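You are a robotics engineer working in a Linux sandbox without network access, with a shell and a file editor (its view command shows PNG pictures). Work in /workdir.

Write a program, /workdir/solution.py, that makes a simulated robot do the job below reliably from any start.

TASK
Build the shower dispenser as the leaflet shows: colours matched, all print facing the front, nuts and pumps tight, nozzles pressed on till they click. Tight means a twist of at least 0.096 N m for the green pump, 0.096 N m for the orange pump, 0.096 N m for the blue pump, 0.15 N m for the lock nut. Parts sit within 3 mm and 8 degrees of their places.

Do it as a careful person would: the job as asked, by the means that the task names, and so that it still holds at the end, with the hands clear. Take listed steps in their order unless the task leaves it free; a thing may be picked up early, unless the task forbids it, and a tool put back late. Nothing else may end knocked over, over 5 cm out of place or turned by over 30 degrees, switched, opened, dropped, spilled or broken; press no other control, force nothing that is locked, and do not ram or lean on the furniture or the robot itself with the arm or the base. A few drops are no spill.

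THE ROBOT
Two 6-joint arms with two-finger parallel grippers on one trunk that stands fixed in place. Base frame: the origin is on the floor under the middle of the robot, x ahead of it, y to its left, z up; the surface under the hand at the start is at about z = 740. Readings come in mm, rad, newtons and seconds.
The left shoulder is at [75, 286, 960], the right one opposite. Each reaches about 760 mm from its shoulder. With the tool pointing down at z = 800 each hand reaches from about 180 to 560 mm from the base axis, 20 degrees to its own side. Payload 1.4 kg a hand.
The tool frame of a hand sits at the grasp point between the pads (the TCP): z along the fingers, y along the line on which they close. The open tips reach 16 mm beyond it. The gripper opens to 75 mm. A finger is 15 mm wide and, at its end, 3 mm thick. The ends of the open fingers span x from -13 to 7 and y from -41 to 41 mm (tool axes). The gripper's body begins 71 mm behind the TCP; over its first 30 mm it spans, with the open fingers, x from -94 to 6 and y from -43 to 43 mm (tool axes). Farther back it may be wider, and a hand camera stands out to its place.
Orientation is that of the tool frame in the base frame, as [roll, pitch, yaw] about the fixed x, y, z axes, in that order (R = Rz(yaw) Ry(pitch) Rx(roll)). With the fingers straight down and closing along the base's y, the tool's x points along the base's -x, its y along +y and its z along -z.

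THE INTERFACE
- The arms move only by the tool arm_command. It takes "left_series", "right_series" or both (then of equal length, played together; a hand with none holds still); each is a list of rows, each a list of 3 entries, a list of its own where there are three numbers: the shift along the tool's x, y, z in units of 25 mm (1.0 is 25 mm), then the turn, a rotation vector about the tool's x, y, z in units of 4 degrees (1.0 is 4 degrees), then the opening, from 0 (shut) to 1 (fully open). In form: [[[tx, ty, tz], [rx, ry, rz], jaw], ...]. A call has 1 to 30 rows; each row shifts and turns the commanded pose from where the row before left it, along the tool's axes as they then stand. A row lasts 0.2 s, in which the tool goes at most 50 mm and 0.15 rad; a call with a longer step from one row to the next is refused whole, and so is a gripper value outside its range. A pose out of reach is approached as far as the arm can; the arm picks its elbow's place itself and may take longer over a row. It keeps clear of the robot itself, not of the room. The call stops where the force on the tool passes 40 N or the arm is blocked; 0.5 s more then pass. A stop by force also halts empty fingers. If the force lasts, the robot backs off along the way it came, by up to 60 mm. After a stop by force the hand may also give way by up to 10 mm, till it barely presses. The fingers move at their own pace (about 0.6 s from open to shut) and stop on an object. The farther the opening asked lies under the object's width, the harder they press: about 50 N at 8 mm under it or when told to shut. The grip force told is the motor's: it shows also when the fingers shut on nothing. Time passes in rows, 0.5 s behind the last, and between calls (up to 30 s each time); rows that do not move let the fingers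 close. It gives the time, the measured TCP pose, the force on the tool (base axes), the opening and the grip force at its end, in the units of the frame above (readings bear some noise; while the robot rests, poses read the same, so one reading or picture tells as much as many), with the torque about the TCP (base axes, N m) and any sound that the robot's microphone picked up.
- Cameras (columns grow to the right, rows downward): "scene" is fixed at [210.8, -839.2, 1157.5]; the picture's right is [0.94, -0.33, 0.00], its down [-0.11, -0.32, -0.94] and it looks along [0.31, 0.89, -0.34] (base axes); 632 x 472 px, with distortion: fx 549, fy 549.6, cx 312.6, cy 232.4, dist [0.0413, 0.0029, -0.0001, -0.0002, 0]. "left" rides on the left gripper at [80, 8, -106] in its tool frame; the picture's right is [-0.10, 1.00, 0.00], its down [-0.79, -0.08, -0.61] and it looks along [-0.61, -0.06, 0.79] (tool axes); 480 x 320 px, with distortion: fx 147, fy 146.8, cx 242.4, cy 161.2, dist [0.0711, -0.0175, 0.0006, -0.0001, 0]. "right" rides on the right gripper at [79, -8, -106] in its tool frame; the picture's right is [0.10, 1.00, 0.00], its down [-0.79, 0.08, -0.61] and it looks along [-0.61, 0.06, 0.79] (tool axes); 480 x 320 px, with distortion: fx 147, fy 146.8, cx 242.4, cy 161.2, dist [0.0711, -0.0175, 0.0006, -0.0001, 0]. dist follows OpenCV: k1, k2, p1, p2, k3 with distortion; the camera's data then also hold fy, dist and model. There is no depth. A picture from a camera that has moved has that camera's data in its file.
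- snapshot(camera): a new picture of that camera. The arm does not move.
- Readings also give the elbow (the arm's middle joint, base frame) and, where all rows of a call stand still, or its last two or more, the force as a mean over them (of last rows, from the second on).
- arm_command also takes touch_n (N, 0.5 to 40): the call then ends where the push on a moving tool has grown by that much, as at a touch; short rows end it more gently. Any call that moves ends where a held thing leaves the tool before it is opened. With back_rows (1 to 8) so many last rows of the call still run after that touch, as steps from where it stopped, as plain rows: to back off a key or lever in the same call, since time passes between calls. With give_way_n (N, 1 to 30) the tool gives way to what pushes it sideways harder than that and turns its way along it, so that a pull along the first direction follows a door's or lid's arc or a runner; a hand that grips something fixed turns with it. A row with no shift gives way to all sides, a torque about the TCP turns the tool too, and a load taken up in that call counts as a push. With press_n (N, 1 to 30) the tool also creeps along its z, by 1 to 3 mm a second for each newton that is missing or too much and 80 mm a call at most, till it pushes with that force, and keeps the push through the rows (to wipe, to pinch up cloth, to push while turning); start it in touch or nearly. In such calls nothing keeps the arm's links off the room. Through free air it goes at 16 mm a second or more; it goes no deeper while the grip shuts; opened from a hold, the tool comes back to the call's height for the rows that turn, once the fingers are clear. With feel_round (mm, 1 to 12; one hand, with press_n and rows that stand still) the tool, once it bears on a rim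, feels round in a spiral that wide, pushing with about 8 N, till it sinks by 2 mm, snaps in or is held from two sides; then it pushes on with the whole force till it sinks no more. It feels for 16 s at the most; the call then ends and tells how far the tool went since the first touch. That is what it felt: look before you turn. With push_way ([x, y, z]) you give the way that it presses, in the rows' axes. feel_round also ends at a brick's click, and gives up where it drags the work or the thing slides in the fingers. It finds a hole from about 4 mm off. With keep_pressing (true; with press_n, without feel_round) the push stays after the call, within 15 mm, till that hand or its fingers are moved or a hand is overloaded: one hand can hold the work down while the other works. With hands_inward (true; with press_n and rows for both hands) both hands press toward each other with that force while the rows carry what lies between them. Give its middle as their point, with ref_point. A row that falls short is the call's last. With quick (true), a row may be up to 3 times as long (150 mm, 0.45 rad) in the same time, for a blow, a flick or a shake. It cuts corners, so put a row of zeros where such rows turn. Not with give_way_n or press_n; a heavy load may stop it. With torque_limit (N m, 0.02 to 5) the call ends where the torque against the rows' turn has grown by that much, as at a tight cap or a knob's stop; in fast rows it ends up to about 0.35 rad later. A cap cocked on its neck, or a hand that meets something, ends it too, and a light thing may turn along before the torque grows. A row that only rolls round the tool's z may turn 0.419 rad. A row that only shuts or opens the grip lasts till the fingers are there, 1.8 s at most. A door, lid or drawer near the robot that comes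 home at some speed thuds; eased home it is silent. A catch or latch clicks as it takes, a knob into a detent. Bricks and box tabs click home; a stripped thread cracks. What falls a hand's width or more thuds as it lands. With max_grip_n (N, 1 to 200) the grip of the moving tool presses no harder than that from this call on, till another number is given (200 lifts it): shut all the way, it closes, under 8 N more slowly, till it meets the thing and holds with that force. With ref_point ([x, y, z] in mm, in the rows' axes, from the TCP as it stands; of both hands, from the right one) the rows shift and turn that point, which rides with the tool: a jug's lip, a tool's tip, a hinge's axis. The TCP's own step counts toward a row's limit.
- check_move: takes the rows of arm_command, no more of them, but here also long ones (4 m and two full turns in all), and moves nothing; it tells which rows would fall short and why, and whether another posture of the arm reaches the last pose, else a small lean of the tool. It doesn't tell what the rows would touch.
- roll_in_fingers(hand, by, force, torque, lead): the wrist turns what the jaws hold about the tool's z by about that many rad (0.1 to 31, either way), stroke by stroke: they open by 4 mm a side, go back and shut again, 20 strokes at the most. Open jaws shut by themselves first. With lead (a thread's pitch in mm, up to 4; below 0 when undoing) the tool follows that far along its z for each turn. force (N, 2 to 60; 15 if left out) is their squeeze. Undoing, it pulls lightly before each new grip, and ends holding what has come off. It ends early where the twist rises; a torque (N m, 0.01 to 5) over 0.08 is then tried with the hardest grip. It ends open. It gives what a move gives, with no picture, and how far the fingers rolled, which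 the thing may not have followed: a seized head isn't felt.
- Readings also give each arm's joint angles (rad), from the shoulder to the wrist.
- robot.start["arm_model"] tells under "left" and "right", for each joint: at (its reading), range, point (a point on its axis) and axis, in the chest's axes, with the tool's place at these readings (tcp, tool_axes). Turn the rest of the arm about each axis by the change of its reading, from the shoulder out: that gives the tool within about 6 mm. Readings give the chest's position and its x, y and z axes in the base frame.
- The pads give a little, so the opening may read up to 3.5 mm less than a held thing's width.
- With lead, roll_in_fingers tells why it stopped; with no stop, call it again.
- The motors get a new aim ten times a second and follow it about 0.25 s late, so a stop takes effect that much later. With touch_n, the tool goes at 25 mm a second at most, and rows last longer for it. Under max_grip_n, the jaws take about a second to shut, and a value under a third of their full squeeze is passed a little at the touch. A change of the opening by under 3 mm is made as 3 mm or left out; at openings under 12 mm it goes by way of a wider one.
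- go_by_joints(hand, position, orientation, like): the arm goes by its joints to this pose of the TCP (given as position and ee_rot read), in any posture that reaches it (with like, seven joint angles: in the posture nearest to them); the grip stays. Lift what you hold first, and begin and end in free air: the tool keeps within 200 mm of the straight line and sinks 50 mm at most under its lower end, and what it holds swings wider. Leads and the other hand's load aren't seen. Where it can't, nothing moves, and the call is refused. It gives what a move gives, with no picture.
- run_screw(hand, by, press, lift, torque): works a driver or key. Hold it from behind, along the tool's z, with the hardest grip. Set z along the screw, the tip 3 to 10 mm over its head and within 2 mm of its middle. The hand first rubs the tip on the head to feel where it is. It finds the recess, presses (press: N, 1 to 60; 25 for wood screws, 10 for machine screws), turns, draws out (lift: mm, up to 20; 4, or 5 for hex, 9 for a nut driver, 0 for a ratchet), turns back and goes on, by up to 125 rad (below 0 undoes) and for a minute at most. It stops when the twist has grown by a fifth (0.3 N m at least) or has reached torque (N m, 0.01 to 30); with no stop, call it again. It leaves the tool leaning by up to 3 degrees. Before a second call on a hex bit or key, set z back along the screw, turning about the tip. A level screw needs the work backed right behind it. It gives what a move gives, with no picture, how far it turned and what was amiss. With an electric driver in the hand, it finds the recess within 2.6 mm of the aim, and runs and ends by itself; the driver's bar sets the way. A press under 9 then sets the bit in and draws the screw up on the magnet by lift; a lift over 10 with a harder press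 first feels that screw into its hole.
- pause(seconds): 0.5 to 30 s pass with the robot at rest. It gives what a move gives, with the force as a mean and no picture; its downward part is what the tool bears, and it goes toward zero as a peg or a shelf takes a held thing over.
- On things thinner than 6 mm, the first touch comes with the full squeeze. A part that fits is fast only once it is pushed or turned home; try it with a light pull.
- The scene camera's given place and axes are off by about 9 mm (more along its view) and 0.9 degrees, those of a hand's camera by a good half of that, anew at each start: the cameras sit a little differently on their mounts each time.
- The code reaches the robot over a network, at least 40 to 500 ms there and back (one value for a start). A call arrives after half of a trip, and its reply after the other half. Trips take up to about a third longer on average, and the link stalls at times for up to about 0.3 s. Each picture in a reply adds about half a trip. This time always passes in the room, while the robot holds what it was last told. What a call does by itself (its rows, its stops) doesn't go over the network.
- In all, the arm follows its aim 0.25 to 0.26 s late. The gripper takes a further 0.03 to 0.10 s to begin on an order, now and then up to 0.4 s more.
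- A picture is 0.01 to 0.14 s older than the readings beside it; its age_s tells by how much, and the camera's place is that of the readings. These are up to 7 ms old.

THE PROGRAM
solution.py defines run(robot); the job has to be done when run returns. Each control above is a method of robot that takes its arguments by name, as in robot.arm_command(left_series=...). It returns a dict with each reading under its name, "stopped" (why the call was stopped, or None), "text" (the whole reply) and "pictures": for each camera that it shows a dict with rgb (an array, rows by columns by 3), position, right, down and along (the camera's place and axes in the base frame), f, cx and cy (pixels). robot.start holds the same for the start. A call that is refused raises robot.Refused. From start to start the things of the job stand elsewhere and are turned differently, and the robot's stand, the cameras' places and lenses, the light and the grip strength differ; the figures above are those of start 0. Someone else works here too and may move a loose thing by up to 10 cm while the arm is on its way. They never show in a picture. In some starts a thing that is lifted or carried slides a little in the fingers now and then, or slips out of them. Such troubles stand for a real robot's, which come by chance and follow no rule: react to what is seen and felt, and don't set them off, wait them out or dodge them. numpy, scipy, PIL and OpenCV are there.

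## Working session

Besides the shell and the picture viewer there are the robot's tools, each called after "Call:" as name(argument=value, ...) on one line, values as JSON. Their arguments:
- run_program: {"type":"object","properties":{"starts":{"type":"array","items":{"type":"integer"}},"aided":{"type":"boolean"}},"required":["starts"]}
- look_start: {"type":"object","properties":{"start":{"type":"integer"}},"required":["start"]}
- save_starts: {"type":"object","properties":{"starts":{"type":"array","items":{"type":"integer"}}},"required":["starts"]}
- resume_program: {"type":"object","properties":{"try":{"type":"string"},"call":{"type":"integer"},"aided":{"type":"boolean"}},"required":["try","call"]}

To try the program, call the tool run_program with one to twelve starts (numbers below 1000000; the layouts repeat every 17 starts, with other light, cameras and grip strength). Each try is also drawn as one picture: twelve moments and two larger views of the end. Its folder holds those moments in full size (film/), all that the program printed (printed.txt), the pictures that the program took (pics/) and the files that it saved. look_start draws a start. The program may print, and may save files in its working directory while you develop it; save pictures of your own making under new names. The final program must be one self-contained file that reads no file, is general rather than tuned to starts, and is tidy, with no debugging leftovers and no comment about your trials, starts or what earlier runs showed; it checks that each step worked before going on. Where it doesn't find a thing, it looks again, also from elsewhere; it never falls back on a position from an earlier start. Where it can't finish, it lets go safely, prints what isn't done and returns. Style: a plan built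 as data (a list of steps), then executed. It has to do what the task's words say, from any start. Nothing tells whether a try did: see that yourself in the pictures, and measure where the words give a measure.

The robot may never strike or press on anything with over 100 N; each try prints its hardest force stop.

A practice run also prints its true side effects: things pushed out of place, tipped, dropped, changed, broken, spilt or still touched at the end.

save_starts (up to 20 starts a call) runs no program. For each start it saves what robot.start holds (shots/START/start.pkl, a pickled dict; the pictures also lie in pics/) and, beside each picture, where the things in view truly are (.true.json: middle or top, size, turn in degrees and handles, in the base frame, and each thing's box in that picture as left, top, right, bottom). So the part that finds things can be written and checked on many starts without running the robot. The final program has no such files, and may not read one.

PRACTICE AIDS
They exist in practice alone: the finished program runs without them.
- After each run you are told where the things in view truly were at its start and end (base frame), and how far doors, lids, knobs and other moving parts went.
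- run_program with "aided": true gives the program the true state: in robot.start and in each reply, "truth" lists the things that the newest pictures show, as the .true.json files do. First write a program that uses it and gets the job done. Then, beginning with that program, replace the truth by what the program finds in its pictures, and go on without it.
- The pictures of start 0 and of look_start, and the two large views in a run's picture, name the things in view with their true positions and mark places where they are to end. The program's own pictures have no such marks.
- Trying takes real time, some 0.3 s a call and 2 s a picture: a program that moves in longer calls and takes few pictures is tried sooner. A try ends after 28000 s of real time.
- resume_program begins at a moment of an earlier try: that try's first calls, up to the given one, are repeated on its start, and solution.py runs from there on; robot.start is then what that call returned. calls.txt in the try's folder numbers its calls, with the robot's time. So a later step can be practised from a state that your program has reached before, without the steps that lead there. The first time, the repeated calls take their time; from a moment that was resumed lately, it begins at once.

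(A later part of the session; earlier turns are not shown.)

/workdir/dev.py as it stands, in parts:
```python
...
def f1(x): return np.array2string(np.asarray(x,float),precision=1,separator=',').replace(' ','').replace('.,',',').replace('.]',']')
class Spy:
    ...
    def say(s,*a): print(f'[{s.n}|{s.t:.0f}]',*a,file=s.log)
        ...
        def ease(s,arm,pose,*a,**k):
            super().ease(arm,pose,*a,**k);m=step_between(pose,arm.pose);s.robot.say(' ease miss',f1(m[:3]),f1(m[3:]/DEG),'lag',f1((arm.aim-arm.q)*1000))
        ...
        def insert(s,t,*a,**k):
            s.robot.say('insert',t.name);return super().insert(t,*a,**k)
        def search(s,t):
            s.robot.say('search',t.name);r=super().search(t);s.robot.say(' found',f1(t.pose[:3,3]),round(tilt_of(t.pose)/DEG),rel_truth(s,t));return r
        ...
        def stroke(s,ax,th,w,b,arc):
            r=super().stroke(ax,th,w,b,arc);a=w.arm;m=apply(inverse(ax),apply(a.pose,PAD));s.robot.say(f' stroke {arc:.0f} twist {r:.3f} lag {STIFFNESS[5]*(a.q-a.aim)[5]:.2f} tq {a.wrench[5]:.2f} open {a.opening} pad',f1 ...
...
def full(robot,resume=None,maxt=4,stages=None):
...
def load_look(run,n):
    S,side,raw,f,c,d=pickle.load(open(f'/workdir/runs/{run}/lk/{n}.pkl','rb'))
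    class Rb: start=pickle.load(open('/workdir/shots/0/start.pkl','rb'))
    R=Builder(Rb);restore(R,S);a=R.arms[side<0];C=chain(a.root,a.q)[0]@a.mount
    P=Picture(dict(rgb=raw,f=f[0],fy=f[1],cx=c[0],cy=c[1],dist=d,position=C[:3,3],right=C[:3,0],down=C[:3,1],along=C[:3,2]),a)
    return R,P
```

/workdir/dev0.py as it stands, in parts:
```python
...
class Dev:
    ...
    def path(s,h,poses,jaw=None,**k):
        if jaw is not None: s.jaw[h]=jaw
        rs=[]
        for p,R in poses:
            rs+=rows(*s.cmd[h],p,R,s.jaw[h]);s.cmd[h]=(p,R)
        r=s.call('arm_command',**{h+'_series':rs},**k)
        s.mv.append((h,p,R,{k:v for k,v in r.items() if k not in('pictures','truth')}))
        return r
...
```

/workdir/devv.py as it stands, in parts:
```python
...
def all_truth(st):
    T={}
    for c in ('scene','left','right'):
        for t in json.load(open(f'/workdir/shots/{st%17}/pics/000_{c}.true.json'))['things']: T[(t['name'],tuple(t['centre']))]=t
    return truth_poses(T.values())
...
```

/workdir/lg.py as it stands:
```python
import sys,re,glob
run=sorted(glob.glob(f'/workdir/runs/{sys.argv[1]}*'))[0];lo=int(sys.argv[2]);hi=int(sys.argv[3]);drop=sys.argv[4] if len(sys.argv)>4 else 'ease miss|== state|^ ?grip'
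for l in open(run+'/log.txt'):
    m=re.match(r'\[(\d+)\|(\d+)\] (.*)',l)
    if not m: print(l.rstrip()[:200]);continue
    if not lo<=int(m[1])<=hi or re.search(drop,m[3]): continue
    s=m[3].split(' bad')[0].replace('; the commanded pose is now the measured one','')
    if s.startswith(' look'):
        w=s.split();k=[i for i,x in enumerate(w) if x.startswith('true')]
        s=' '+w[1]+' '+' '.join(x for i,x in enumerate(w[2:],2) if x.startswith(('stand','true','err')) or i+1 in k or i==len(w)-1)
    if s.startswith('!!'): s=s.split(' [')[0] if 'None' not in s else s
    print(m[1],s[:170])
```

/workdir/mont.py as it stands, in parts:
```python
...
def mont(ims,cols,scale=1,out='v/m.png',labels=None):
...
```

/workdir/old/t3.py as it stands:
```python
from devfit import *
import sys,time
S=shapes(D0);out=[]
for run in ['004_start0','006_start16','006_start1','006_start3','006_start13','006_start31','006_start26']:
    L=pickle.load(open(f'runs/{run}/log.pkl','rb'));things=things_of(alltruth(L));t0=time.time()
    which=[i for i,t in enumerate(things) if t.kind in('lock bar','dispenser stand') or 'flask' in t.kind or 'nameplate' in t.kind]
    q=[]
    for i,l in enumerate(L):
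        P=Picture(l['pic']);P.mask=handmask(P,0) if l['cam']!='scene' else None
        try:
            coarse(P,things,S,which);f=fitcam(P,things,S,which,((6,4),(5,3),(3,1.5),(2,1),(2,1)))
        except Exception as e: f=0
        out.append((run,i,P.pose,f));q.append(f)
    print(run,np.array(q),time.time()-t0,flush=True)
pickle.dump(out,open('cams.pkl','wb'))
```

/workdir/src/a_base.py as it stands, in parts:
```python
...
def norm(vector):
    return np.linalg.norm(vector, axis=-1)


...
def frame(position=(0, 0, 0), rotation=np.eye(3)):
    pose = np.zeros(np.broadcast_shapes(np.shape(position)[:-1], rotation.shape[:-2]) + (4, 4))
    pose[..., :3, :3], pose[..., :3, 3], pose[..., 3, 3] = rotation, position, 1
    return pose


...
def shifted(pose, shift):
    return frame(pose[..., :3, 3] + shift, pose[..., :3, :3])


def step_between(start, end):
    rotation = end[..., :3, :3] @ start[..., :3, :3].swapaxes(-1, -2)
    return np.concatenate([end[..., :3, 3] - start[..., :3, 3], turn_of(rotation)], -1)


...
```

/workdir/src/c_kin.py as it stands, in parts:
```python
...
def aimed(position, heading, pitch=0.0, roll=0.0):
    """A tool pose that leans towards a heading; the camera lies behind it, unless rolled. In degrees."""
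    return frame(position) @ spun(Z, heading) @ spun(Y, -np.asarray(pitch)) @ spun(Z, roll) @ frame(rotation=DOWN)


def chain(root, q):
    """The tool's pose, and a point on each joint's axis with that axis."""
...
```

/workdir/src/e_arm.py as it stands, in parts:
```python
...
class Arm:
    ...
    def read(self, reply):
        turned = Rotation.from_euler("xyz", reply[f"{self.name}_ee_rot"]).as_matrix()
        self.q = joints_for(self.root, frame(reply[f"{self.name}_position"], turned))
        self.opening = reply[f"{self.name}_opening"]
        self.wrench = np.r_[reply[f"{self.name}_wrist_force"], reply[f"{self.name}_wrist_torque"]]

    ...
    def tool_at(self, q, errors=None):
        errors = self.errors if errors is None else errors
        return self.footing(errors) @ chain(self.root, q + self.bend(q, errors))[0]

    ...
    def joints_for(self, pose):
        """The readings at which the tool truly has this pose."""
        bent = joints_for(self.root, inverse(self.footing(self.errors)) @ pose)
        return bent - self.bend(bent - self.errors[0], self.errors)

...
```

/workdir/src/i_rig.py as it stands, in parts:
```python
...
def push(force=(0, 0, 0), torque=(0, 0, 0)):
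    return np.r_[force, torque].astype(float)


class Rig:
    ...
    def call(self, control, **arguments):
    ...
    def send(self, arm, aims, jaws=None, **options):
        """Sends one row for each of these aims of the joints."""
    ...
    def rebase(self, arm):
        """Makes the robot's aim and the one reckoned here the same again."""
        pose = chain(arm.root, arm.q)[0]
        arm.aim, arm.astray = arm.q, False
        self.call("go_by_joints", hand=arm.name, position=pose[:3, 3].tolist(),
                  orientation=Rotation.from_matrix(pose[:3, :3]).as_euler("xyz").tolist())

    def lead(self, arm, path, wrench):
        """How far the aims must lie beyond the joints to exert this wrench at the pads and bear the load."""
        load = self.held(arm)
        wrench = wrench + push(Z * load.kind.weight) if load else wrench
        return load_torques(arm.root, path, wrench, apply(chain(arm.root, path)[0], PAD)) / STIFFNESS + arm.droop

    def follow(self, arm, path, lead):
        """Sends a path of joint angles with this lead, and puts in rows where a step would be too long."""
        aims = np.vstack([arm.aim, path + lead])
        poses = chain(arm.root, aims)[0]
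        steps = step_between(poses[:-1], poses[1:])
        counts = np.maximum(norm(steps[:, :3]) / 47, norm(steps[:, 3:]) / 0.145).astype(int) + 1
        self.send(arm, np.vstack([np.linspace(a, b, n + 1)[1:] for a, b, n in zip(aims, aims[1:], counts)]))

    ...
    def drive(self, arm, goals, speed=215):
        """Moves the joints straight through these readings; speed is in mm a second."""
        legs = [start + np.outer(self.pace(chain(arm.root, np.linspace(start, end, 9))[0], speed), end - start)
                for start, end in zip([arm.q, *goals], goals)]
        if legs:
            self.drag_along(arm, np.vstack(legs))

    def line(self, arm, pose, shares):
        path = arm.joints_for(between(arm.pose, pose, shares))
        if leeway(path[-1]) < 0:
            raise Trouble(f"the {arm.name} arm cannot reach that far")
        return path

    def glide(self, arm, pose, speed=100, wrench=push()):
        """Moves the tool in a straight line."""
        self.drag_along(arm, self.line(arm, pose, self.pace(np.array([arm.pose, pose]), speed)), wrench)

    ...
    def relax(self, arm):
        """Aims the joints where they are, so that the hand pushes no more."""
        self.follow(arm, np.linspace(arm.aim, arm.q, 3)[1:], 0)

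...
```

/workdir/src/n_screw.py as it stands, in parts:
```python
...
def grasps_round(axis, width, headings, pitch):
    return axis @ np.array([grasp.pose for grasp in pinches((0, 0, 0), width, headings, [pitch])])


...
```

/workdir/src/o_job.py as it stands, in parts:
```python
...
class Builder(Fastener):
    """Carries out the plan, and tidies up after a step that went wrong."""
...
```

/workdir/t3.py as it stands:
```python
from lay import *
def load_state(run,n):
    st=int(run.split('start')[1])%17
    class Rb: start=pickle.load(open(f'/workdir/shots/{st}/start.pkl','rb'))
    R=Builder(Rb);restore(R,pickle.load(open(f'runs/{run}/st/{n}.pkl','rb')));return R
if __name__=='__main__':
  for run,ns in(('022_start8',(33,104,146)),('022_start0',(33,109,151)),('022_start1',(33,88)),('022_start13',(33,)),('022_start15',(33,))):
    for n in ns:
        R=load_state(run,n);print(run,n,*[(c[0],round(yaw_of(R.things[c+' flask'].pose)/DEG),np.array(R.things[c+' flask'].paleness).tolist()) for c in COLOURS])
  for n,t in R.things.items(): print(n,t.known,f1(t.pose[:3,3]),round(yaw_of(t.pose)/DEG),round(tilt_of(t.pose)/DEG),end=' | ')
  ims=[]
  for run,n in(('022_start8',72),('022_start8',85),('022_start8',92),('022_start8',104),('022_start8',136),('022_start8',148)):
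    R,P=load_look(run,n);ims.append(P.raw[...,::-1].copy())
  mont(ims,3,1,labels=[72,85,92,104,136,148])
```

View /workdir/v/m.png

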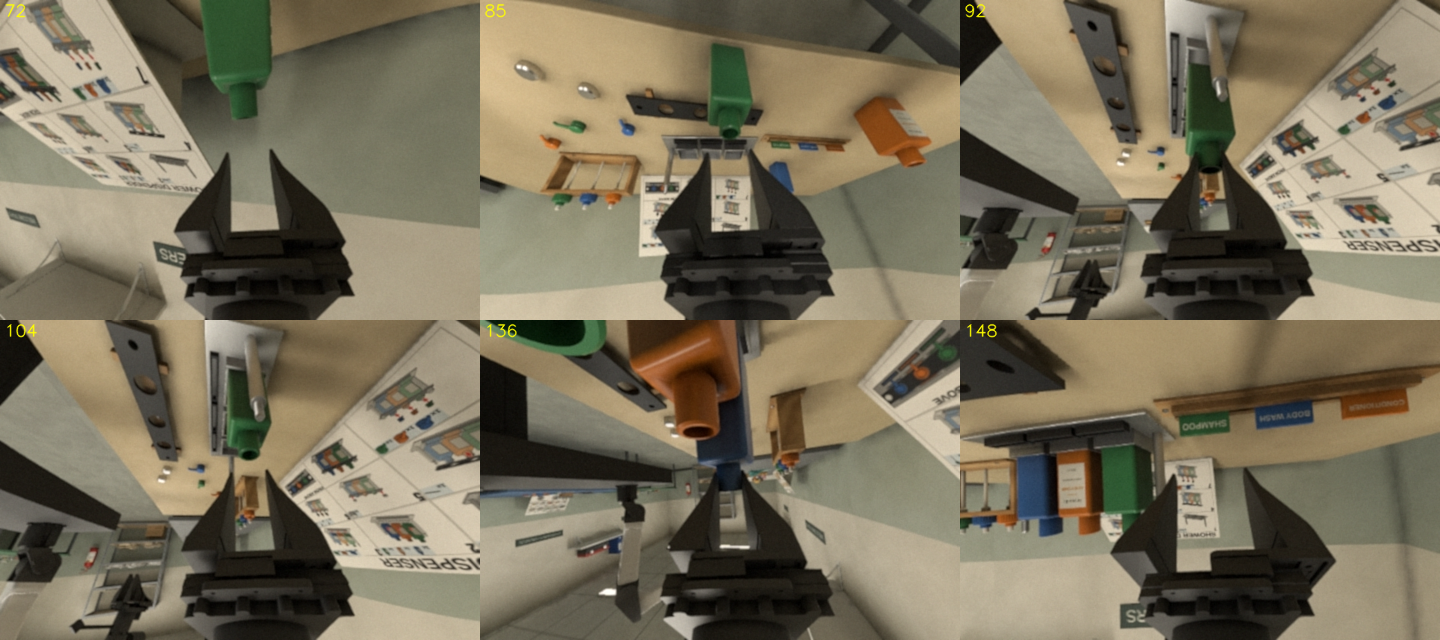

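```bash
cd /workdir; cat > t4.py <<'E'
import re,glob,numpy as np
np.set_printoptions(precision=2,suppress=True,linewidth=200)
for f in sorted(glob.glob('runs/022*/log.txt')):
    L=open(f).read().split('\n');R=[]
    for a,b in zip(L,L[1:]):
        m=re.search(r'ease miss (\S+) (\S+) lag (\S+)',a)
        if m and ' look' in b: R.append(np.concatenate([eval(x) for x in m.groups()]))
    if R: R=np.array(R);print(f[5:16],len(R),'rms miss',np.sqrt((R[:,:6]**2).mean(0)),'lag mean',R[:,6:].mean(0),'sd',R[:,6:].std(0))
E
python3 t4.py; python3 lg.py 022_start8 108 128 '== state'; python3 lg.py 022_start1 296 331 '== state'
```

```text
022_start0/ 91 rms miss [2.04 1.42 3.71 0.35 0.5  0.18] lag mean [-4.    2.64 -9.89  2.77  3.56  2.66] sd [3.15 7.83 7.49 8.52 3.86 3.01]
022_start1/ 69 rms miss [3.98 1.88 5.68 0.34 1.   0.22] lag mean [-2.69  1.64  9.15 -3.49  1.53 -0.38] sd [ 4.69 12.33 12.59 15.52  4.65  3.22]
022_start13 43 rms miss [1.48 1.16 1.24 0.19 0.31 0.14] lag mean [-3.2  -2.77  4.   -8.41 -3.8   7.3 ] sd [2.9  3.25 6.43 6.65 3.58 3.98]
022_start16 5 rms miss [0.59 1.12 1.29 0.25 0.15 0.12] lag mean [ 0.2  -3.2  -3.2  -0.88  3.04 -0.86] sd [1.59 2.4  2.82 0.97 2.25 1.66]
022_start8/ 15 rms miss [0.83 0.66 1.5  0.15 0.25 0.18] lag mean [ 0.75 -2.62 -0.67 -3.23  0.91  1.21] sd [1.47 4.86 2.57 3.97 3.04 2.36]
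108  grip [0] -> 22.4 59.8
110  l ofla:.00 true[-320.6,-141.6,97]y-4t0 err[-0,1.6,12.6]
111  l ofla:.72 true[-320.6,-141.6,97]y-4t0 err[-0.6,1.7,1.1]
113  l stand:.79 ofla:.59 true[2.7,7.8,108]y0t0 err[0.8,0.6,0.5]
113 insert orange flask
114  ease miss [-0.8,0,-2.8] [0.1,0.5,-0.1] lag [0,-9.8,-1.1,-6.7,2.8,0.4]
115  l stand:.76 ofla:.50 true[-0.5,6.1,94]y0t1 err[0.6,0.5,-0.4]
116  ease miss [1.1,-0.7,1.5] [-0.1,-0.3,0] lag [0.5,-7.7,3.8,-5.4,1,-0.8]
117  l stand:.77 ofla:.57 true[-0.2,9.1,98]y0t0 err[1.2,0.7,-0.3]
118  ease miss [-1.3,0.3,-0.6] [0.2,0.2,0] lag [1.7,-7.3,0,-9.2,-1.3,-1.6]
119  l stand:.78 ofla:.60 true[-2.5,6.2,96]y0t1 err[1.3,0.5,0]
120  ease miss [0.5,-0.6,-0] [-0,-0.1,-0.1] lag [1.9,-7.6,0.4,-4.2,-0.4,0.2]
121  l stand:.76 ofla:.53 true[-0.3,8.1,97]y0t0 err[0.8,1.1,-0.3]
122  ease miss [0.4,0.1,2.8] [-0.4,-0.2,-0.1] lag [-0.7,-0.1,-2.2,-2.9,4.9,0.9]
123  ease miss [-0.2,-0.5,4] [-0.2,-0.2,-0.2] lag [2.1,-0.5,3.8,-10.9,2.2,2.8]
125  grip [31.1] -> 31.1 0.0
127  l stand:.78 ofla:.57 true[-0.4,7.1,71]y0t0 err[0.9,1.1,-0.3]
127 STEP blue flask
127 take blue flask left [593.2,323,740.2] head 68 pitch 50 w 22.9
297  r stand:.69 gpum:.88 true[-67.6,6.7,218]y32t0 err[1.1,-1.2,3.1]
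297 insert green pump
298  ease miss [-3.4,2.3,1.1] [-0.3,0.3,0.4] lag [-10.6,-0.2,6.7,-13.5,3.5,1.9]
299  r stand:.69 gpum:.89 true[-66.3,7.4,208]y32t1 err[1.2,-2,2.6]
300  ease miss [-2.8,2.8,0.4] [-0.4,0.2,0.5] lag [-14.9,-1.4,8.7,-14.4,7.5,2.6]
301  r stand:.73 gpum:.86 true[-67,8.6,207]y32t1 err[1.9,-1.8,2.6]
302  ease miss [-3.6,1.1,0.7] [-0.2,0.3,0.4] lag [-10.5,2.9,6.8,-15.3,5.3,2.7]
303  r stand:.65 gpum:.88 true[-66.3,7.4,207]y32t1 err[1.7,-2,3.1]
304  ease miss [-3.4,1.4,-2.5] [-0.3,0.6,0.4] lag [-10.1,-0.1,2,-10.9,3.8,3]
305  r stand:.60 gpum:.87 true[-66.3,7.4,204]y32t2 err[2.2,-1.8,2.5]
306  ease miss [-3.8,1.5,-0.8] [-0.4,0.4,0.4] lag [-12.9,1.5,2.3,-14.6,8.4,4.2]
306 insert green pump
307  ease miss [1.3,4.2,13.9] [0.7,-1.3,0.4] lag [-11.6,23.1,25.5,-23.2,6.6,3.6]
308  r stand:.75 gpum:.76 true[-68.7,14.3,123]y31t1 err[1.5,-0.9,2.5]
309  ease miss [1.5,5.8,13.6] [0.9,-1.7,0.6] lag [-14.6,34.6,22.7,-10.5,6.4,3.3]
310  r stand:.79 gpum:.79 true[-67.7,14,123]y31t1 err[0.8,0.6,2]
311  ease miss [3.4,4.9,13.5] [0.9,-1.9,0.5] lag [-10.2,31.6,25.2,-7.9,5.5,0.4]
312  r stand:.77 gpum:.76 true[-66.7,13.7,123]y31t2 err[0,1.8,1.8]
313  ease miss [3.7,5.2,13] [1.1,-1.9,0.3] lag [-9.9,31.1,23.2,-3.5,5.8,3.2]
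314  r stand:.71 gpum:.73 true[-66.7,13.7,123]y31t2 err[0.1,2.2,1.6]
315  ease miss [11.8,9.3,25] [2.2,-4.5,0.4] lag [-11.1,48.5,33.9,18.2,11.4,-0]
316  scrub (1.0, 0.5) miss [12.5,8.7,25] [2.2,-4.5,0.4]
317  scrub (2.0, 0.5) miss [12.5,8.9,25] [2.1,-4.5,0.4]
319  r stand:.71 gpum:.00 true[-64.9,9.1,125]y29t18 err[-3,16.5,-1.1]
320  r gpum:.00 true[-64.9,9.1,125]y29t18 err[-3,16.5,-1.1]
321  r gpum:.57 true[-64.9,9.1,125]y29t18 err[-4,21.3,-5.2]
322  ease miss [5.4,4.6,1.1] [0.2,-1.2,0.1] lag [-10.5,-1.3,14.8,20.8,14.7,3.1]
323  r stand:.79 gpum:.73 true[-62.1,0.1,114]y29t7 err[-2.2,13.6,-1.7]
324  ease miss [2.6,3.6,2.6] [-0.2,-1.3,0.3] lag [-14.5,3.7,10.1,21.5,19.6,-0.2]
325  r stand:.82 gpum:.77 true[-62.1,0.1,116]y30t7 err[-2.5,12.3,-1.8]
326  ease miss [2.2,2.9,2] [-0.1,-0.9,0.2] lag [-11.8,2.5,11.7,16.1,15.8,-0.2]
327  r stand:.79 gpum:.76 true[-62.1,0.1,115]y29t7 err[-2.5,11.1,-1.5]
328  ease miss [1,3.1,4.1] [0.1,-0.9,0.2] lag [-12.7,9.7,11.5,9.9,14.1,1.9]
330  grip [39.2] -> 39.4 0.0
331  winding right 0 -135.0 232.5
```

```bash
cd /workdir; python3 -c "
from t3 import *
ims=[]
for run,n in(('022_start1',297),('022_start1',308),('022_start0',426),('022_start0',466),('022_start1',215),('022_start0',341)):
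    R,P=load_look(run,n);ims.append(P.raw[0:150,170:320,::-1].copy())
mont(ims,3,3)
"; ls runs/022_start1/pics | head -5; ls start0/pics v
```

```text
000_left.json
000_left.png
000_right.json
000_right.png
000_scene.json
start0/pics:
000_left.json
000_left.png
000_right.json
000_right.png
000_scene.json
000_scene.png

v:
006_start1.pkl
006_start16.pkl
006_start16b.pkl
006_start1b.pkl
006_start3.pkl
006_start3b.pkl
a.png
b.png
l16.png
l2.png
l7.png
m.png
m1.png
m2.png
o.txt
o1.txt
o2.txt
```

View /workdir/v/m.png

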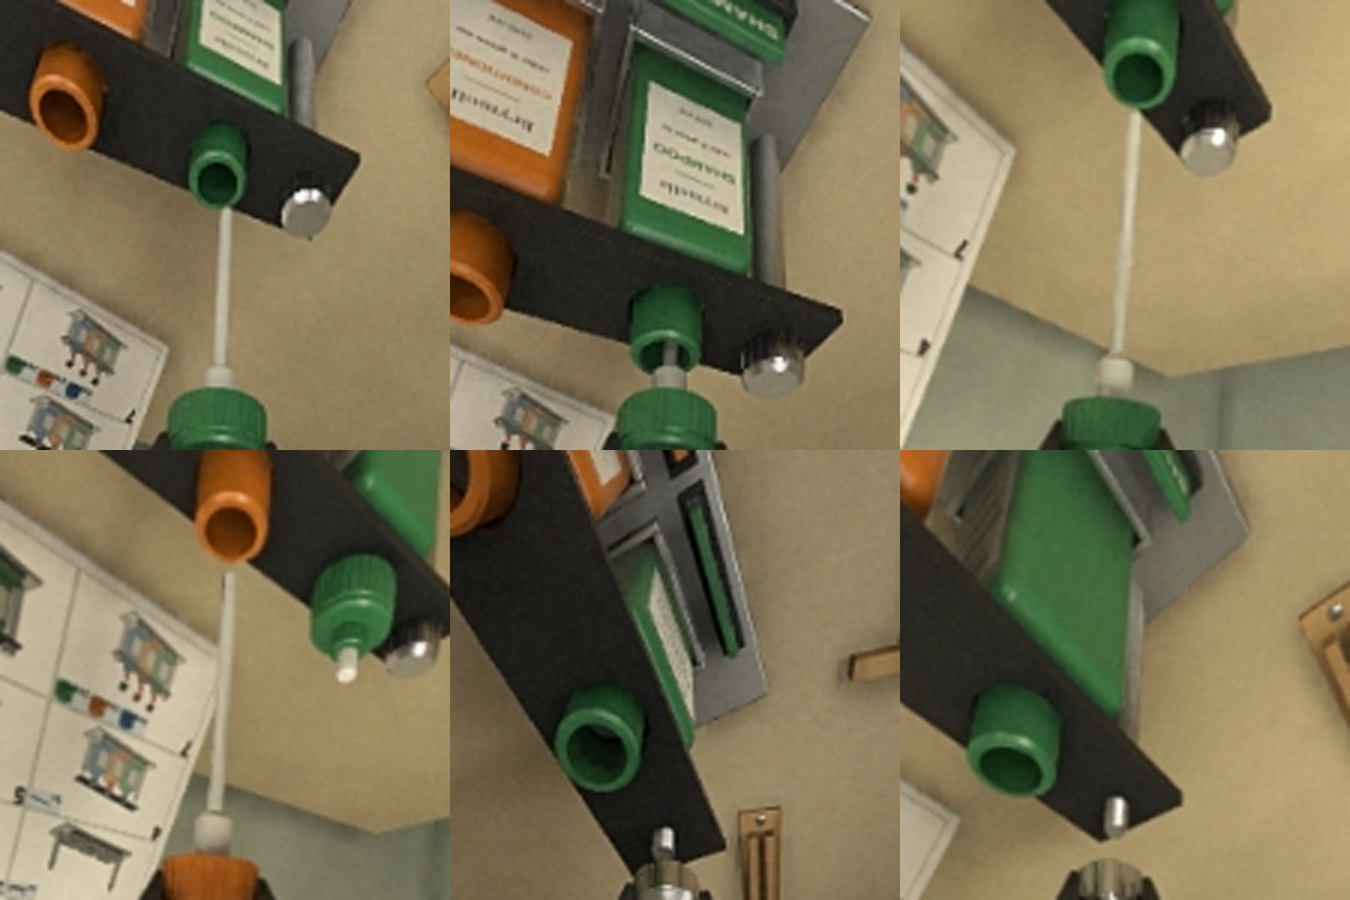

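```bash
cd /workdir; cat > t4.py <<'E'
from dev import *
import re
ims=[]
for run in ('022_start1','022_start0','022_start13'):
    L=open(f'runs/{run}/log.txt').read().split('\n');D=[]
    for a,b in zip(L,L[1:]):
        m=re.search(r'ease miss (\S+)',a);k=re.match(r'\[(\d+)\|\d+\]  look (\w)',b)
        if m and k and eval(m[1])[2]<4:
            S=pickle.load(open(f'runs/{run}/lk/{k[1]}.pkl','rb'))[0];A=S['arms'][k[2]=='r'];D.append([int(k[1]),k[2]=='r',*A['q'],*(A['aim']-A['q'])*1000])
    D=np.array(D)
    for j in range(6):
        im=np.full((200,230,3),255,np.uint8);lo,hi=D[:,2+j].min(),D[:,2+j].max();cv2.line(im,(0,100),(230,100),(200,200,200))
        for y in(-10,10): cv2.line(im,(0,100-y*5),(230,100-y*5),(230,230,230))
        for d in D: cv2.circle(im,(int(10+210*(d[2+j]-lo)/(hi-lo)),int(100-5*d[8+j])),2,(0,0,255) if d[1] else (255,0,0),-1)
        cv2.putText(im,f'q{j} {lo:.2f}..{hi:.2f}',(4,195),0,.45,(0,0,0));im[:,-1]=0;ims.append(im)
mont(ims,6)
E
python3 t4.py
```

```text
(no output)
```

View /workdir/v/m.png

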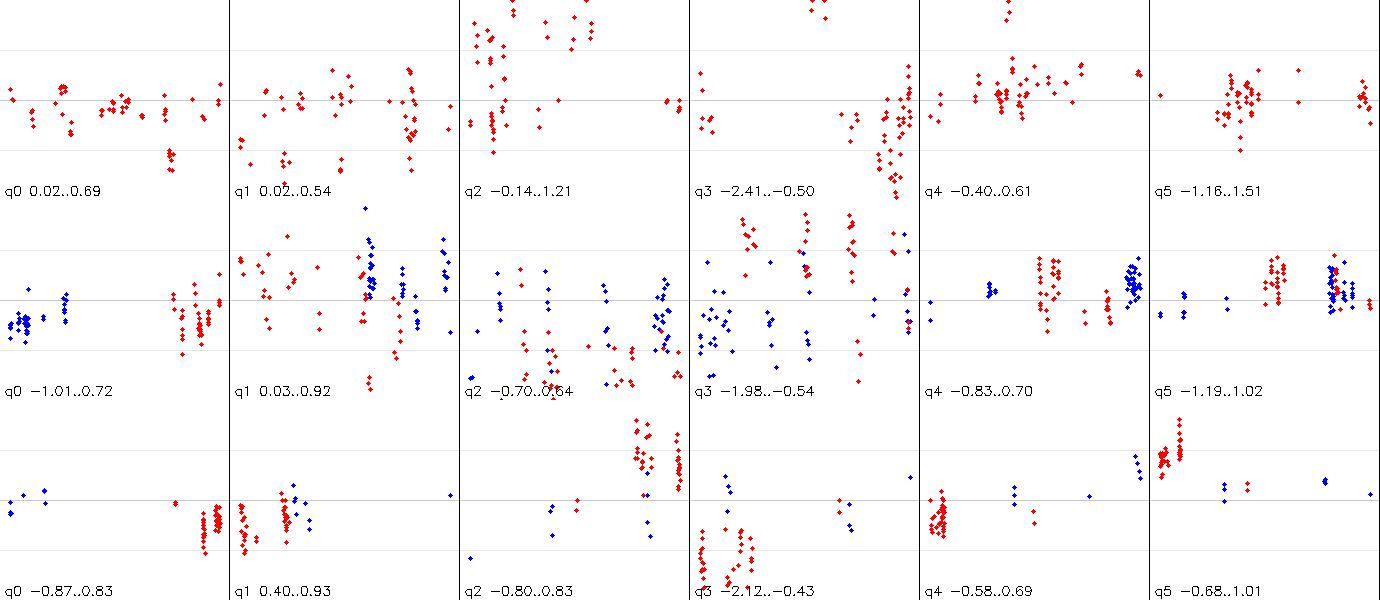

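```bash
cd /workdir; cat > t4.py <<'E'
from dev import *
import re
for run in ('022_start1','022_start0','022_start13'):
    L=open(f'runs/{run}/log.txt').read().split('\n');G={};step=''
    for a,b in zip(L,L[1:]):
        if 'STEP' in a: step=a.split('STEP')[1]
        m=re.search(r'ease miss (\S+)',a);k=re.match(r'\[(\d+)\|\d+\]  look (\w)',b)
        if m and k and eval(m[1])[2]<4:
            S=pickle.load(open(f'runs/{run}/lk/{k[1]}.pkl','rb'))[0];A=S['arms'][k[2]=='r']
            G.setdefault((step,k[2]),[]).append([*step_between(chain(A['root'],A['aim'])[0],chain(A['root'],A['q'])[0]),*(A['aim']-A['q'])*1000])
    print(run)
    for k,v in G.items(): v=np.array(v).mean(0);print(' ',k[0][:14].ljust(14),k[1],f1(v[:3]).ljust(18),f1(v[3:6]*1000).ljust(20),f1(v[6:].round()))
E
python3 t4.py; grep -n "go_by" runs/022_start1/calls.txt
```

```text
022_start1
   green flask   r [-1.6,-0.4,-1.6]   [0,6.1,-0.1]         [0,-0,-5,0,-3,1]
   orange flask  r [-1.9,-0.9,-1.8]   [-4.9,7.7,2.9]       [-0,-1,-4,-3,0,-3]
   blue flask    r [0.1,-1.1,-0.8]    [-5.4,2,1.2]         [1,-3,3,-3,5,-3]
   green namepla r [-0.4,-0.6,-0.1]   [-4,2,2.5]           [1,2,-0,-5,-1,-4]
   orange namepl r [-0.8,0.2,-0.3]    [-2.1,0.3,-0.2]      [-3,0,-2,0,4,1]
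   blue nameplat r [0.3,0,1.3]        [-2.3,-2.9,2]        [-1,6,-0,-4,1,-3]
   bar           r [-1.3,-0.6,-0.9]   [-4.9,2.3,0.3]       [-1,1,-6,1,4,1]
   first nut     r [-2.4,-0.8,-2.6]   [-10.6,7,0.1]        [-4,-4,-5,-3,5,3]
   second nut    r [-1,0.7,0.6]       [-3.9,11.6,11.1]     [-3,-7,13,-17,1,-8]
   green pump    r [0.8,3.8,3.3]      [-2,-12.6,3.6]       [-12,-0,9,1,11,2]
   orange pump   r [-1,-0.1,-0.8]     [-2.4,4.3,-2]        [-1,-0,-1,-3,2,2]
   blue pump     r [6.6,0.8,2.1]      [3.2,-15.2,-0.6]     [1,-12,13,14,-1,-0]
   green nozzle  r [0.6,1.4,-0.3]     [-1.9,4.6,4.1]       [-2,-10,14,-9,-1,-2]
   orange nozzle r [1.7,1.6,-0.2]     [-1.6,4.2,2.3]       [-2,-12,14,-7,-0,-0]
   blue nozzle   r [1.4,2.6,-0]       [-1.8,7,2.2]         [-6,-14,19,-13,2,4]
022_start0
   green flask   l [-0.7,1.3,-2.5]    [2.5,7.9,2.3]        [-2,-3,-3,-1,2,-1]
   orange flask  l [-1.4,0.9,-4.5]    [6.5,7.6,2.2]        [0,-1,-14,7,-2,-3]
   blue flask    l [-1.2,3.6,-2.2]    [6.4,9.7,3.4]        [-4,6,-16,-2,2,-1]
   green namepla l [0.3,2.4,0.8]      [2.8,3.5,1.1]        [-5,6,-3,-6,3,3]
   orange namepl l [-0.1,2.8,-0.7]    [4.6,6.1,0.6]        [-4,3,-5,-4,4,2]
   blue nameplat l [1.3,2.8,1.2]      [0.5,3.2,3.3]        [-6,7,-6,-3,3,1]
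   bar           r [-1,-0.4,-3.3]     [-1.7,10.2,0.6]      [1,-7,0,-3,-4,-1]
   first nut     r [-1,-0.8,-5.6]     [-2.6,7.6,-0.5]      [1,-5,-12,9,-3,1]
   second nut    r [-1.6,-0.2,-4.6]   [-0.4,6.1,-1]        [-0,-2,-14,11,-1,2]
   green pump    r [-1.8,0.2,-2.9]    [0.8,1.8,-3.8]       [-4,2,-14,12,5,6]
   orange pump   r [-2.4,1.5,-1.3]    [1.8,-0.9,-0.6]      [-7,5,-12,9,5,5]
   blue pump     r [-3.2,0.8,-3.6]    [-1.2,3,-0]          [-6,4,-17,11,4,4]
   green nozzle  r [-5.4,0.3,-8]      [-8.6,19.9,3.6]      [-5,-5,-17,2,-2,3]
022_start13
   green flask   l [-2,0.7,-3.2]      [6.1,9.1,-2.8]       [1,-4,-3,-4,1,2]
   orange flask  l [-1.4,0.6,-2.9]    [4.5,5.2,-2]         [1,1,-12,4,1,1]
   blue flask    r [-1.4,0.5,-3.9]    [-0.8,11.2,0.3]      [-1,-8,-1,-1,-4,3]
   green namepla l [-0,0.2,-0.6]      [-0.3,3.4,-4.3]      [-2,-0,-1,2,7,4]
   orange namepl r [-0.8,3,-0.2]      [4.7,6.5,1.7]        [-4,-3,10,-12,-5,8]
   blue nameplat r [-1.8,2.9,-2.1]    [3.3,10,1.9]         [-6,-6,7,-12,-2,11]
1:1 1.0 s go_by_joints
3:3 4.2 s go_by_joints
340:340 751.5 s go_by_joints
```

```bash
cd /workdir; cat > solution.py <<'E'
import sys; sys.path.insert(0,'/workdir')
from dev import *
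def run(robot):
    st=int(os.getcwd().split('start')[1]);R=Builder(Spy(robot));say=R.robot.say;rng=np.random.default_rng(st);D=[]
    for a in R.arms: R.rebase(a);R.drive(a,[a.resting])
    arm=R.arms[1]
    def lag(tag,P):
        R.drive(arm,[arm.joints_for(shifted(P,10*Z))]);R.ease(arm,P);say(tag,f1((arm.aim-arm.q)*1000),f1(step_between(chain(arm.root,arm.aim)[0],chain(arm.root,arm.q)[0])[:3]))
    def sync():
        pose=chain(arm.root,arm.aim)[0];q=arm.q
        R.call('go_by_joints',hand=arm.name,position=pose[:3,3].tolist(),orientation=Rotation.from_matrix(pose[:3,:3]).as_euler('xyz').tolist());say('sync moved',f1((arm.q-q)*1000))
    try:
      if st==1:
        P=aimed((400,-150,960),20,20);lag('first',P);lag('again',P)
        for k in range(2):
            for _ in range(4): R.drive(arm,[arm.joints_for(aimed((rng.uniform(300,450),rng.uniform(-400,0),rng.uniform(930,980)),rng.uniform(-40,40),rng.uniform(0,30))) for _ in range(2)])
            lag('after drives',P)
        sync();lag('synced',P)
        ax=frame((400,-150,950));w=Winding(arm,0,100,200.);R.drive(arm,[arm.joints_for(grasps_round(ax,20,[100],0)[0])])
        for k in range(5):
            with contextlib.suppress(Trouble): R.stroke(ax,NUT_THREAD,w,200*(k>0),200)
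        lag('after strokes',P);sync();lag('synced',P)
        for k in range(8): R.ease(arm,shifted(P,rng.normal(size=3)))
        lag('after eases',P);R.rebase(R.arms[0]);lag('other rebased',P)
      elif st in(18,35):
        for P in(aimed((400,-100,900),20,10),aimed((480,50,900),10,45),aimed((420,-150,980),40,30)):
            R.drive(arm,[arm.joints_for(P)]);sync();q0=arm.joints_for(P);off=np.zeros(6)
            for k in range(30):
                off=np.clip(off+rng.normal(size=6)*FRICTION*rng.choice([.3,1,2]),-4*FRICTION,4*FRICTION);R.send(arm,[q0+off]*(1+k%2));D.append((arm.aim,arm.q))
        pickle.dump(D,open('D.pkl','wb'))
      else:
        arm.jaw=0.;T=all_truth(st);spot={52:(300,-520),69:(430,-560)}[st]
        for pitch in(10,40):
            P=aimed((*spot,800),np.arctan2(spot[1]+286,spot[0]-75)/DEG,pitch);R.drive(arm,[arm.joints_for(shifted(P,170*Z)),arm.joints_for(P)]);R.ease(arm,shifted(P,-52*Z));q=arm.q;path=np.tile(q,(3,1));f=0
            try:
                for n in range(8,48,4):
                    R.follow(arm,path,R.lead(arm,path,np.outer(np.linspace(f,n,4)[1:],push(-Z))));f=n;d=step_between(chain(arm.root,arm.q)[0],chain(arm.root,arm.aim)[0])
                    say(pitch,n,'off',f1(d[:3]),f1(norm(d[:3])),f1(norm(d[3:])/DEG),'dq',f1(np.abs(arm.aim-arm.q).max()*1000),'F',f1(arm.wrench[:3]),'moved',f1(step_between(arm.tool_at(q),arm.pose)[:3]))
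                R.relax(arm)
            except Trouble as e: say(n,str(e)[:90]);R.rebase(arm)
            R.glide(arm,shifted(P,150*Z))
    except Exception: traceback.print_exc(file=R.robot.log)
E
```

```text
(no output)
```

Call:
run_program(starts=[1,18,35,52,69], aided=true)

```text
start 1: the program ran to its end; ended at 127 s after 47 calls; force stops 0; side effects: none; picture: runs/023_start1/film.png
truly, at the start (base frame, mm): dispenser stand middle [417.0, -165.0, 806.0], turned -76.0 degrees; green flask middle [554.0, -209.0, 805.0], turned 7.0 degrees; green nameplate middle [350.0, 55.0, 758.0], turned -90.0 degrees; orange flask middle [240.0, 94.0, 805.0], turned 19.0 degrees; orange nameplate middle [350.0, 205.0, 758.0], turned -90.0 degrees; blue flask middle [527.0, 4.0, 805.0], turned -170.0 degrees; blue nameplate middle [350.0, 130.0, 758.0], turned -90.0 degrees; lock bar middle [275.0, -150.0, 753.0], turned -90.0 degrees; green pump middle [505.0, -475.0, 817.0], turned -90.0 degrees; green nozzle middle [304.0, -366.0, 749.0], turned -94.0 degrees; orange pump middle [505.0, -365.0, 817.0], turned -90.0 degrees; orange nozzle middle [387.0, -435.0, 749.0], turned -98.0 degrees; blue pump middle [505.0, -420.0, 817.0], turned -90.0 degrees; blue nozzle middle [384.0, -343.0, 749.0], turned -86.0 degrees; lock nut middle [283.0, -305.0, 748.0], turned -117.0 degrees; lock nut middle [230.0, -377.0, 748.0], turned -113.0 degrees
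truly, at the end (base frame, mm): dispenser stand middle [417.0, -165.0, 806.0], turned -76.0 degrees; green flask middle [554.0, -209.0, 805.0], turned 7.0 degrees; green nameplate middle [350.0, 55.0, 758.0], turned -90.0 degrees; orange flask middle [240.0, 94.0, 805.0], turned 19.0 degrees; orange nameplate middle [350.0, 205.0, 758.0], turned -90.0 degrees; blue flask middle [527.0, 4.0, 805.0], turned -170.0 degrees; blue nameplate middle [350.0, 130.0, 758.0], turned -90.0 degrees; lock bar middle [275.0, -150.0, 753.0], turned -90.0 degrees; green pump middle [505.0, -475.0, 817.0], turned -90.0 degrees; green nozzle middle [304.0, -366.0, 749.0], turned -94.0 degrees; orange pump middle [505.0, -365.0, 817.0], turned -90.0 degrees; orange nozzle middle [387.0, -435.0, 749.0], turned -98.0 degrees; blue pump middle [505.0, -420.0, 817.0], turned -90.0 degrees; blue nozzle middle [384.0, -343.0, 749.0], turned -86.0 degrees; lock nut middle [283.0, -305.0, 748.0], turned -117.0 degrees; lock nut middle [230.0, -377.0, 748.0], turned -113.0 degrees

start 18: the program ran to its end; ended at 105 s after 100 calls; force stops 0; side effects: none; picture: runs/023_start18/film.png
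truly, at the start (base frame, mm): dispenser stand middle [417.0, -165.0, 806.0], turned -76.0 degrees; green flask middle [554.0, -209.0, 805.0], turned 7.0 degrees; green nameplate middle [350.0, 55.0, 758.0], turned -90.0 degrees; orange flask middle [240.0, 94.0, 805.0], turned 19.0 degrees; orange nameplate middle [350.0, 205.0, 758.0], turned -90.0 degrees; blue flask middle [527.0, 4.0, 805.0], turned -170.0 degrees; blue nameplate middle [350.0, 130.0, 758.0], turned -90.0 degrees; lock bar middle [275.0, -150.0, 753.0], turned -90.0 degrees; green pump middle [505.0, -475.0, 817.0], turned -90.0 degrees; green nozzle middle [304.0, -366.0, 749.0], turned -94.0 degrees; orange pump middle [505.0, -365.0, 817.0], turned -90.0 degrees; orange nozzle middle [387.0, -435.0, 749.0], turned -98.0 degrees; blue pump middle [505.0, -420.0, 817.0], turned -90.0 degrees; blue nozzle middle [384.0, -343.0, 749.0], turned -86.0 degrees; lock nut middle [283.0, -305.0, 748.0], turned -117.0 degrees; lock nut middle [230.0, -377.0, 748.0], turned -113.0 degrees
truly, at the end (base frame, mm): dispenser stand middle [417.0, -165.0, 806.0], turned -76.0 degrees; green flask middle [554.0, -209.0, 805.0], turned 7.0 degrees; green nameplate middle [350.0, 55.0, 758.0], turned -90.0 degrees; orange flask middle [240.0, 94.0, 805.0], turned 19.0 degrees; orange nameplate middle [350.0, 205.0, 758.0], turned -90.0 degrees; blue flask middle [527.0, 4.0, 805.0], turned -170.0 degrees; blue nameplate middle [350.0, 130.0, 758.0], turned -90.0 degrees; lock bar middle [275.0, -150.0, 753.0], turned -90.0 degrees; green pump middle [505.0, -475.0, 817.0], turned -90.0 degrees; green nozzle middle [304.0, -366.0, 749.0], turned -94.0 degrees; orange pump middle [505.0, -365.0, 817.0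], turned -90.0 degrees; orange nozzle middle [387.0, -435.0, 749.0], turned -98.0 degrees; blue pump middle [505.0, -420.0, 817.0], turned -90.0 degrees; blue nozzle middle [384.0, -343.0, 749.0], turned -86.0 degrees; lock nut middle [283.0, -305.0, 748.0], turned -117.0 degrees; lock nut middle [230.0, -377.0, 748.0], turned -113.0 degrees

start 35: the program ran to its end; ended at 110 s after 100 calls; force stops 0; side effects: none; picture: runs/023_start35/film.png
truly, at the start (base frame, mm): dispenser stand middle [417.0, -165.0, 806.0], turned -76.0 degrees; green flask middle [554.0, -209.0, 805.0], turned 7.0 degrees; green nameplate middle [350.0, 55.0, 758.0], turned -90.0 degrees; orange flask middle [240.0, 94.0, 805.0], turned 19.0 degrees; orange nameplate middle [350.0, 205.0, 758.0], turned -90.0 degrees; blue flask middle [527.0, 4.0, 805.0], turned -170.0 degrees; blue nameplate middle [350.0, 130.0, 758.0], turned -90.0 degrees; lock bar middle [275.0, -150.0, 753.0], turned -90.0 degrees; green pump middle [505.0, -475.0, 817.0], turned -90.0 degrees; green nozzle middle [304.0, -366.0, 749.0], turned -94.0 degrees; orange pump middle [505.0, -365.0, 817.0], turned -90.0 degrees; orange nozzle middle [387.0, -435.0, 749.0], turned -98.0 degrees; blue pump middle [505.0, -420.0, 817.0], turned -90.0 degrees; blue nozzle middle [384.0, -343.0, 749.0], turned -86.0 degrees; lock nut middle [283.0, -305.0, 748.0], turned -117.0 degrees; lock nut middle [230.0, -377.0, 748.0], turned -113.0 degrees
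truly, at the end (base frame, mm): dispenser stand middle [417.0, -165.0, 806.0], turned -76.0 degrees; green flask middle [554.0, -209.0, 805.0], turned 7.0 degrees; green nameplate middle [350.0, 55.0, 758.0], turned -90.0 degrees; orange flask middle [240.0, 94.0, 805.0], turned 19.0 degrees; orange nameplate middle [350.0, 205.0, 758.0], turned -90.0 degrees; blue flask middle [527.0, 4.0, 805.0], turned -170.0 degrees; blue nameplate middle [350.0, 130.0, 758.0], turned -90.0 degrees; lock bar middle [275.0, -150.0, 753.0], turned -90.0 degrees; green pump middle [505.0, -475.0, 817.0], turned -90.0 degrees; green nozzle middle [304.0, -366.0, 749.0], turned -94.0 degrees; orange pump middle [505.0, -365.0, 817.0], turned -90.0 degrees; orange nozzle middle [387.0, -435.0, 749.0], turned -98.0 degrees; blue pump middle [505.0, -420.0, 817.0], turned -90.0 degrees; blue nozzle middle [384.0, -343.0, 749.0], turned -86.0 degrees; lock nut middle [283.0, -305.0, 748.0], turned -117.0 degrees; lock nut middle [230.0, -377.0, 748.0], turned -113.0 degrees

start 52: the program ran to its end; ended at 50 s after 32 calls; force stops 0; side effects: none; picture: runs/023_start52/film.png
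truly, at the start (base frame, mm): dispenser stand middle [417.0, -165.0, 806.0], turned -76.0 degrees; green flask middle [554.0, -209.0, 805.0], turned 7.0 degrees; green nameplate middle [350.0, 55.0, 758.0], turned -90.0 degrees; orange flask middle [240.0, 94.0, 805.0], turned 19.0 degrees; orange nameplate middle [350.0, 205.0, 758.0], turned -90.0 degrees; blue flask middle [527.0, 4.0, 805.0], turned -170.0 degrees; blue nameplate middle [350.0, 130.0, 758.0], turned -90.0 degrees; lock bar middle [275.0, -150.0, 753.0], turned -90.0 degrees; green pump middle [505.0, -475.0, 817.0], turned -90.0 degrees; green nozzle middle [304.0, -366.0, 749.0], turned -94.0 degrees; orange pump middle [505.0, -365.0, 817.0], turned -90.0 degrees; orange nozzle middle [387.0, -435.0, 749.0], turned -98.0 degrees; blue pump middle [505.0, -420.0, 817.0], turned -90.0 degrees; blue nozzle middle [384.0, -343.0, 749.0], turned -86.0 degrees; lock nut middle [283.0, -305.0, 748.0], turned -117.0 degrees; lock nut middle [230.0, -377.0, 748.0], turned -113.0 degrees
truly, at the end (base frame, mm): dispenser stand middle [417.0, -165.0, 806.0], turned -76.0 degrees; green flask middle [554.0, -209.0, 805.0], turned 7.0 degrees; green nameplate middle [350.0, 55.0, 758.0], turned -90.0 degrees; orange flask middle [240.0, 94.0, 805.0], turned 19.0 degrees; orange nameplate middle [350.0, 205.0, 758.0], turned -90.0 degrees; blue flask middle [527.0, 4.0, 805.0], turned -170.0 degrees; blue nameplate middle [350.0, 130.0, 758.0], turned -90.0 degrees; lock bar middle [275.0, -150.0, 753.0], turned -90.0 degrees; green pump middle [505.0, -475.0, 817.0], turned -90.0 degrees; green nozzle middle [304.0, -366.0, 749.0], turned -94.0 degrees; orange pump middle [505.0, -365.0, 817.0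], turned -90.0 degrees; orange nozzle middle [387.0, -435.0, 749.0], turned -98.0 degrees; blue pump middle [505.0, -420.0, 817.0], turned -90.0 degrees; blue nozzle middle [384.0, -343.0, 749.0], turned -86.0 degrees; lock nut middle [283.0, -305.0, 748.0], turned -117.0 degrees; lock nut middle [230.0, -377.0, 748.0], turned -113.0 degrees

start 69: the program ran to its end; ended at 46 s after 24 calls; force stops 0; side effects: none; picture: runs/023_start69/film.png
truly, at the start (base frame, mm): dispenser stand middle [417.0, -165.0, 806.0], turned -76.0 degrees; green flask middle [554.0, -209.0, 805.0], turned 7.0 degrees; green nameplate middle [350.0, 55.0, 758.0], turned -90.0 degrees; orange flask middle [240.0, 94.0, 805.0], turned 19.0 degrees; orange nameplate middle [350.0, 205.0, 758.0], turned -90.0 degrees; blue flask middle [527.0, 4.0, 805.0], turned -170.0 degrees; blue nameplate middle [350.0, 130.0, 758.0], turned -90.0 degrees; lock bar middle [275.0, -150.0, 753.0], turned -90.0 degrees; green pump middle [505.0, -475.0, 817.0], turned -90.0 degrees; green nozzle middle [304.0, -366.0, 749.0], turned -94.0 degrees; orange pump middle [505.0, -365.0, 817.0], turned -90.0 degrees; orange nozzle middle [387.0, -435.0, 749.0], turned -98.0 degrees; blue pump middle [505.0, -420.0, 817.0], turned -90.0 degrees; blue nozzle middle [384.0, -343.0, 749.0], turned -86.0 degrees; lock nut middle [283.0, -305.0, 748.0], turned -117.0 degrees; lock nut middle [230.0, -377.0, 748.0], turned -113.0 degrees
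truly, at the end (base frame, mm): dispenser stand middle [417.0, -165.0, 806.0], turned -76.0 degrees; green flask middle [554.0, -209.0, 805.0], turned 7.0 degrees; green nameplate middle [350.0, 55.0, 758.0], turned -90.0 degrees; orange flask middle [240.0, 94.0, 805.0], turned 19.0 degrees; orange nameplate middle [350.0, 205.0, 758.0], turned -90.0 degrees; blue flask middle [527.0, 4.0, 805.0], turned -170.0 degrees; blue nameplate middle [350.0, 130.0, 758.0], turned -90.0 degrees; lock bar middle [275.0, -150.0, 753.0], turned -90.0 degrees; green pump middle [505.0, -475.0, 817.0], turned -90.0 degrees; green nozzle middle [304.0, -366.0, 749.0], turned -94.0 degrees; orange pump middle [505.0, -365.0, 817.0], turned -90.0 degrees; orange nozzle middle [387.0, -435.0, 749.0], turned -98.0 degrees; blue pump middle [505.0, -420.0, 817.0], turned -90.0 degrees; blue nozzle middle [384.0, -343.0, 749.0], turned -86.0 degrees; lock nut middle [283.0, -305.0, 748.0], turned -117.0 degrees; lock nut middle [230.0, -377.0, 748.0], turned -113.0 degrees
```

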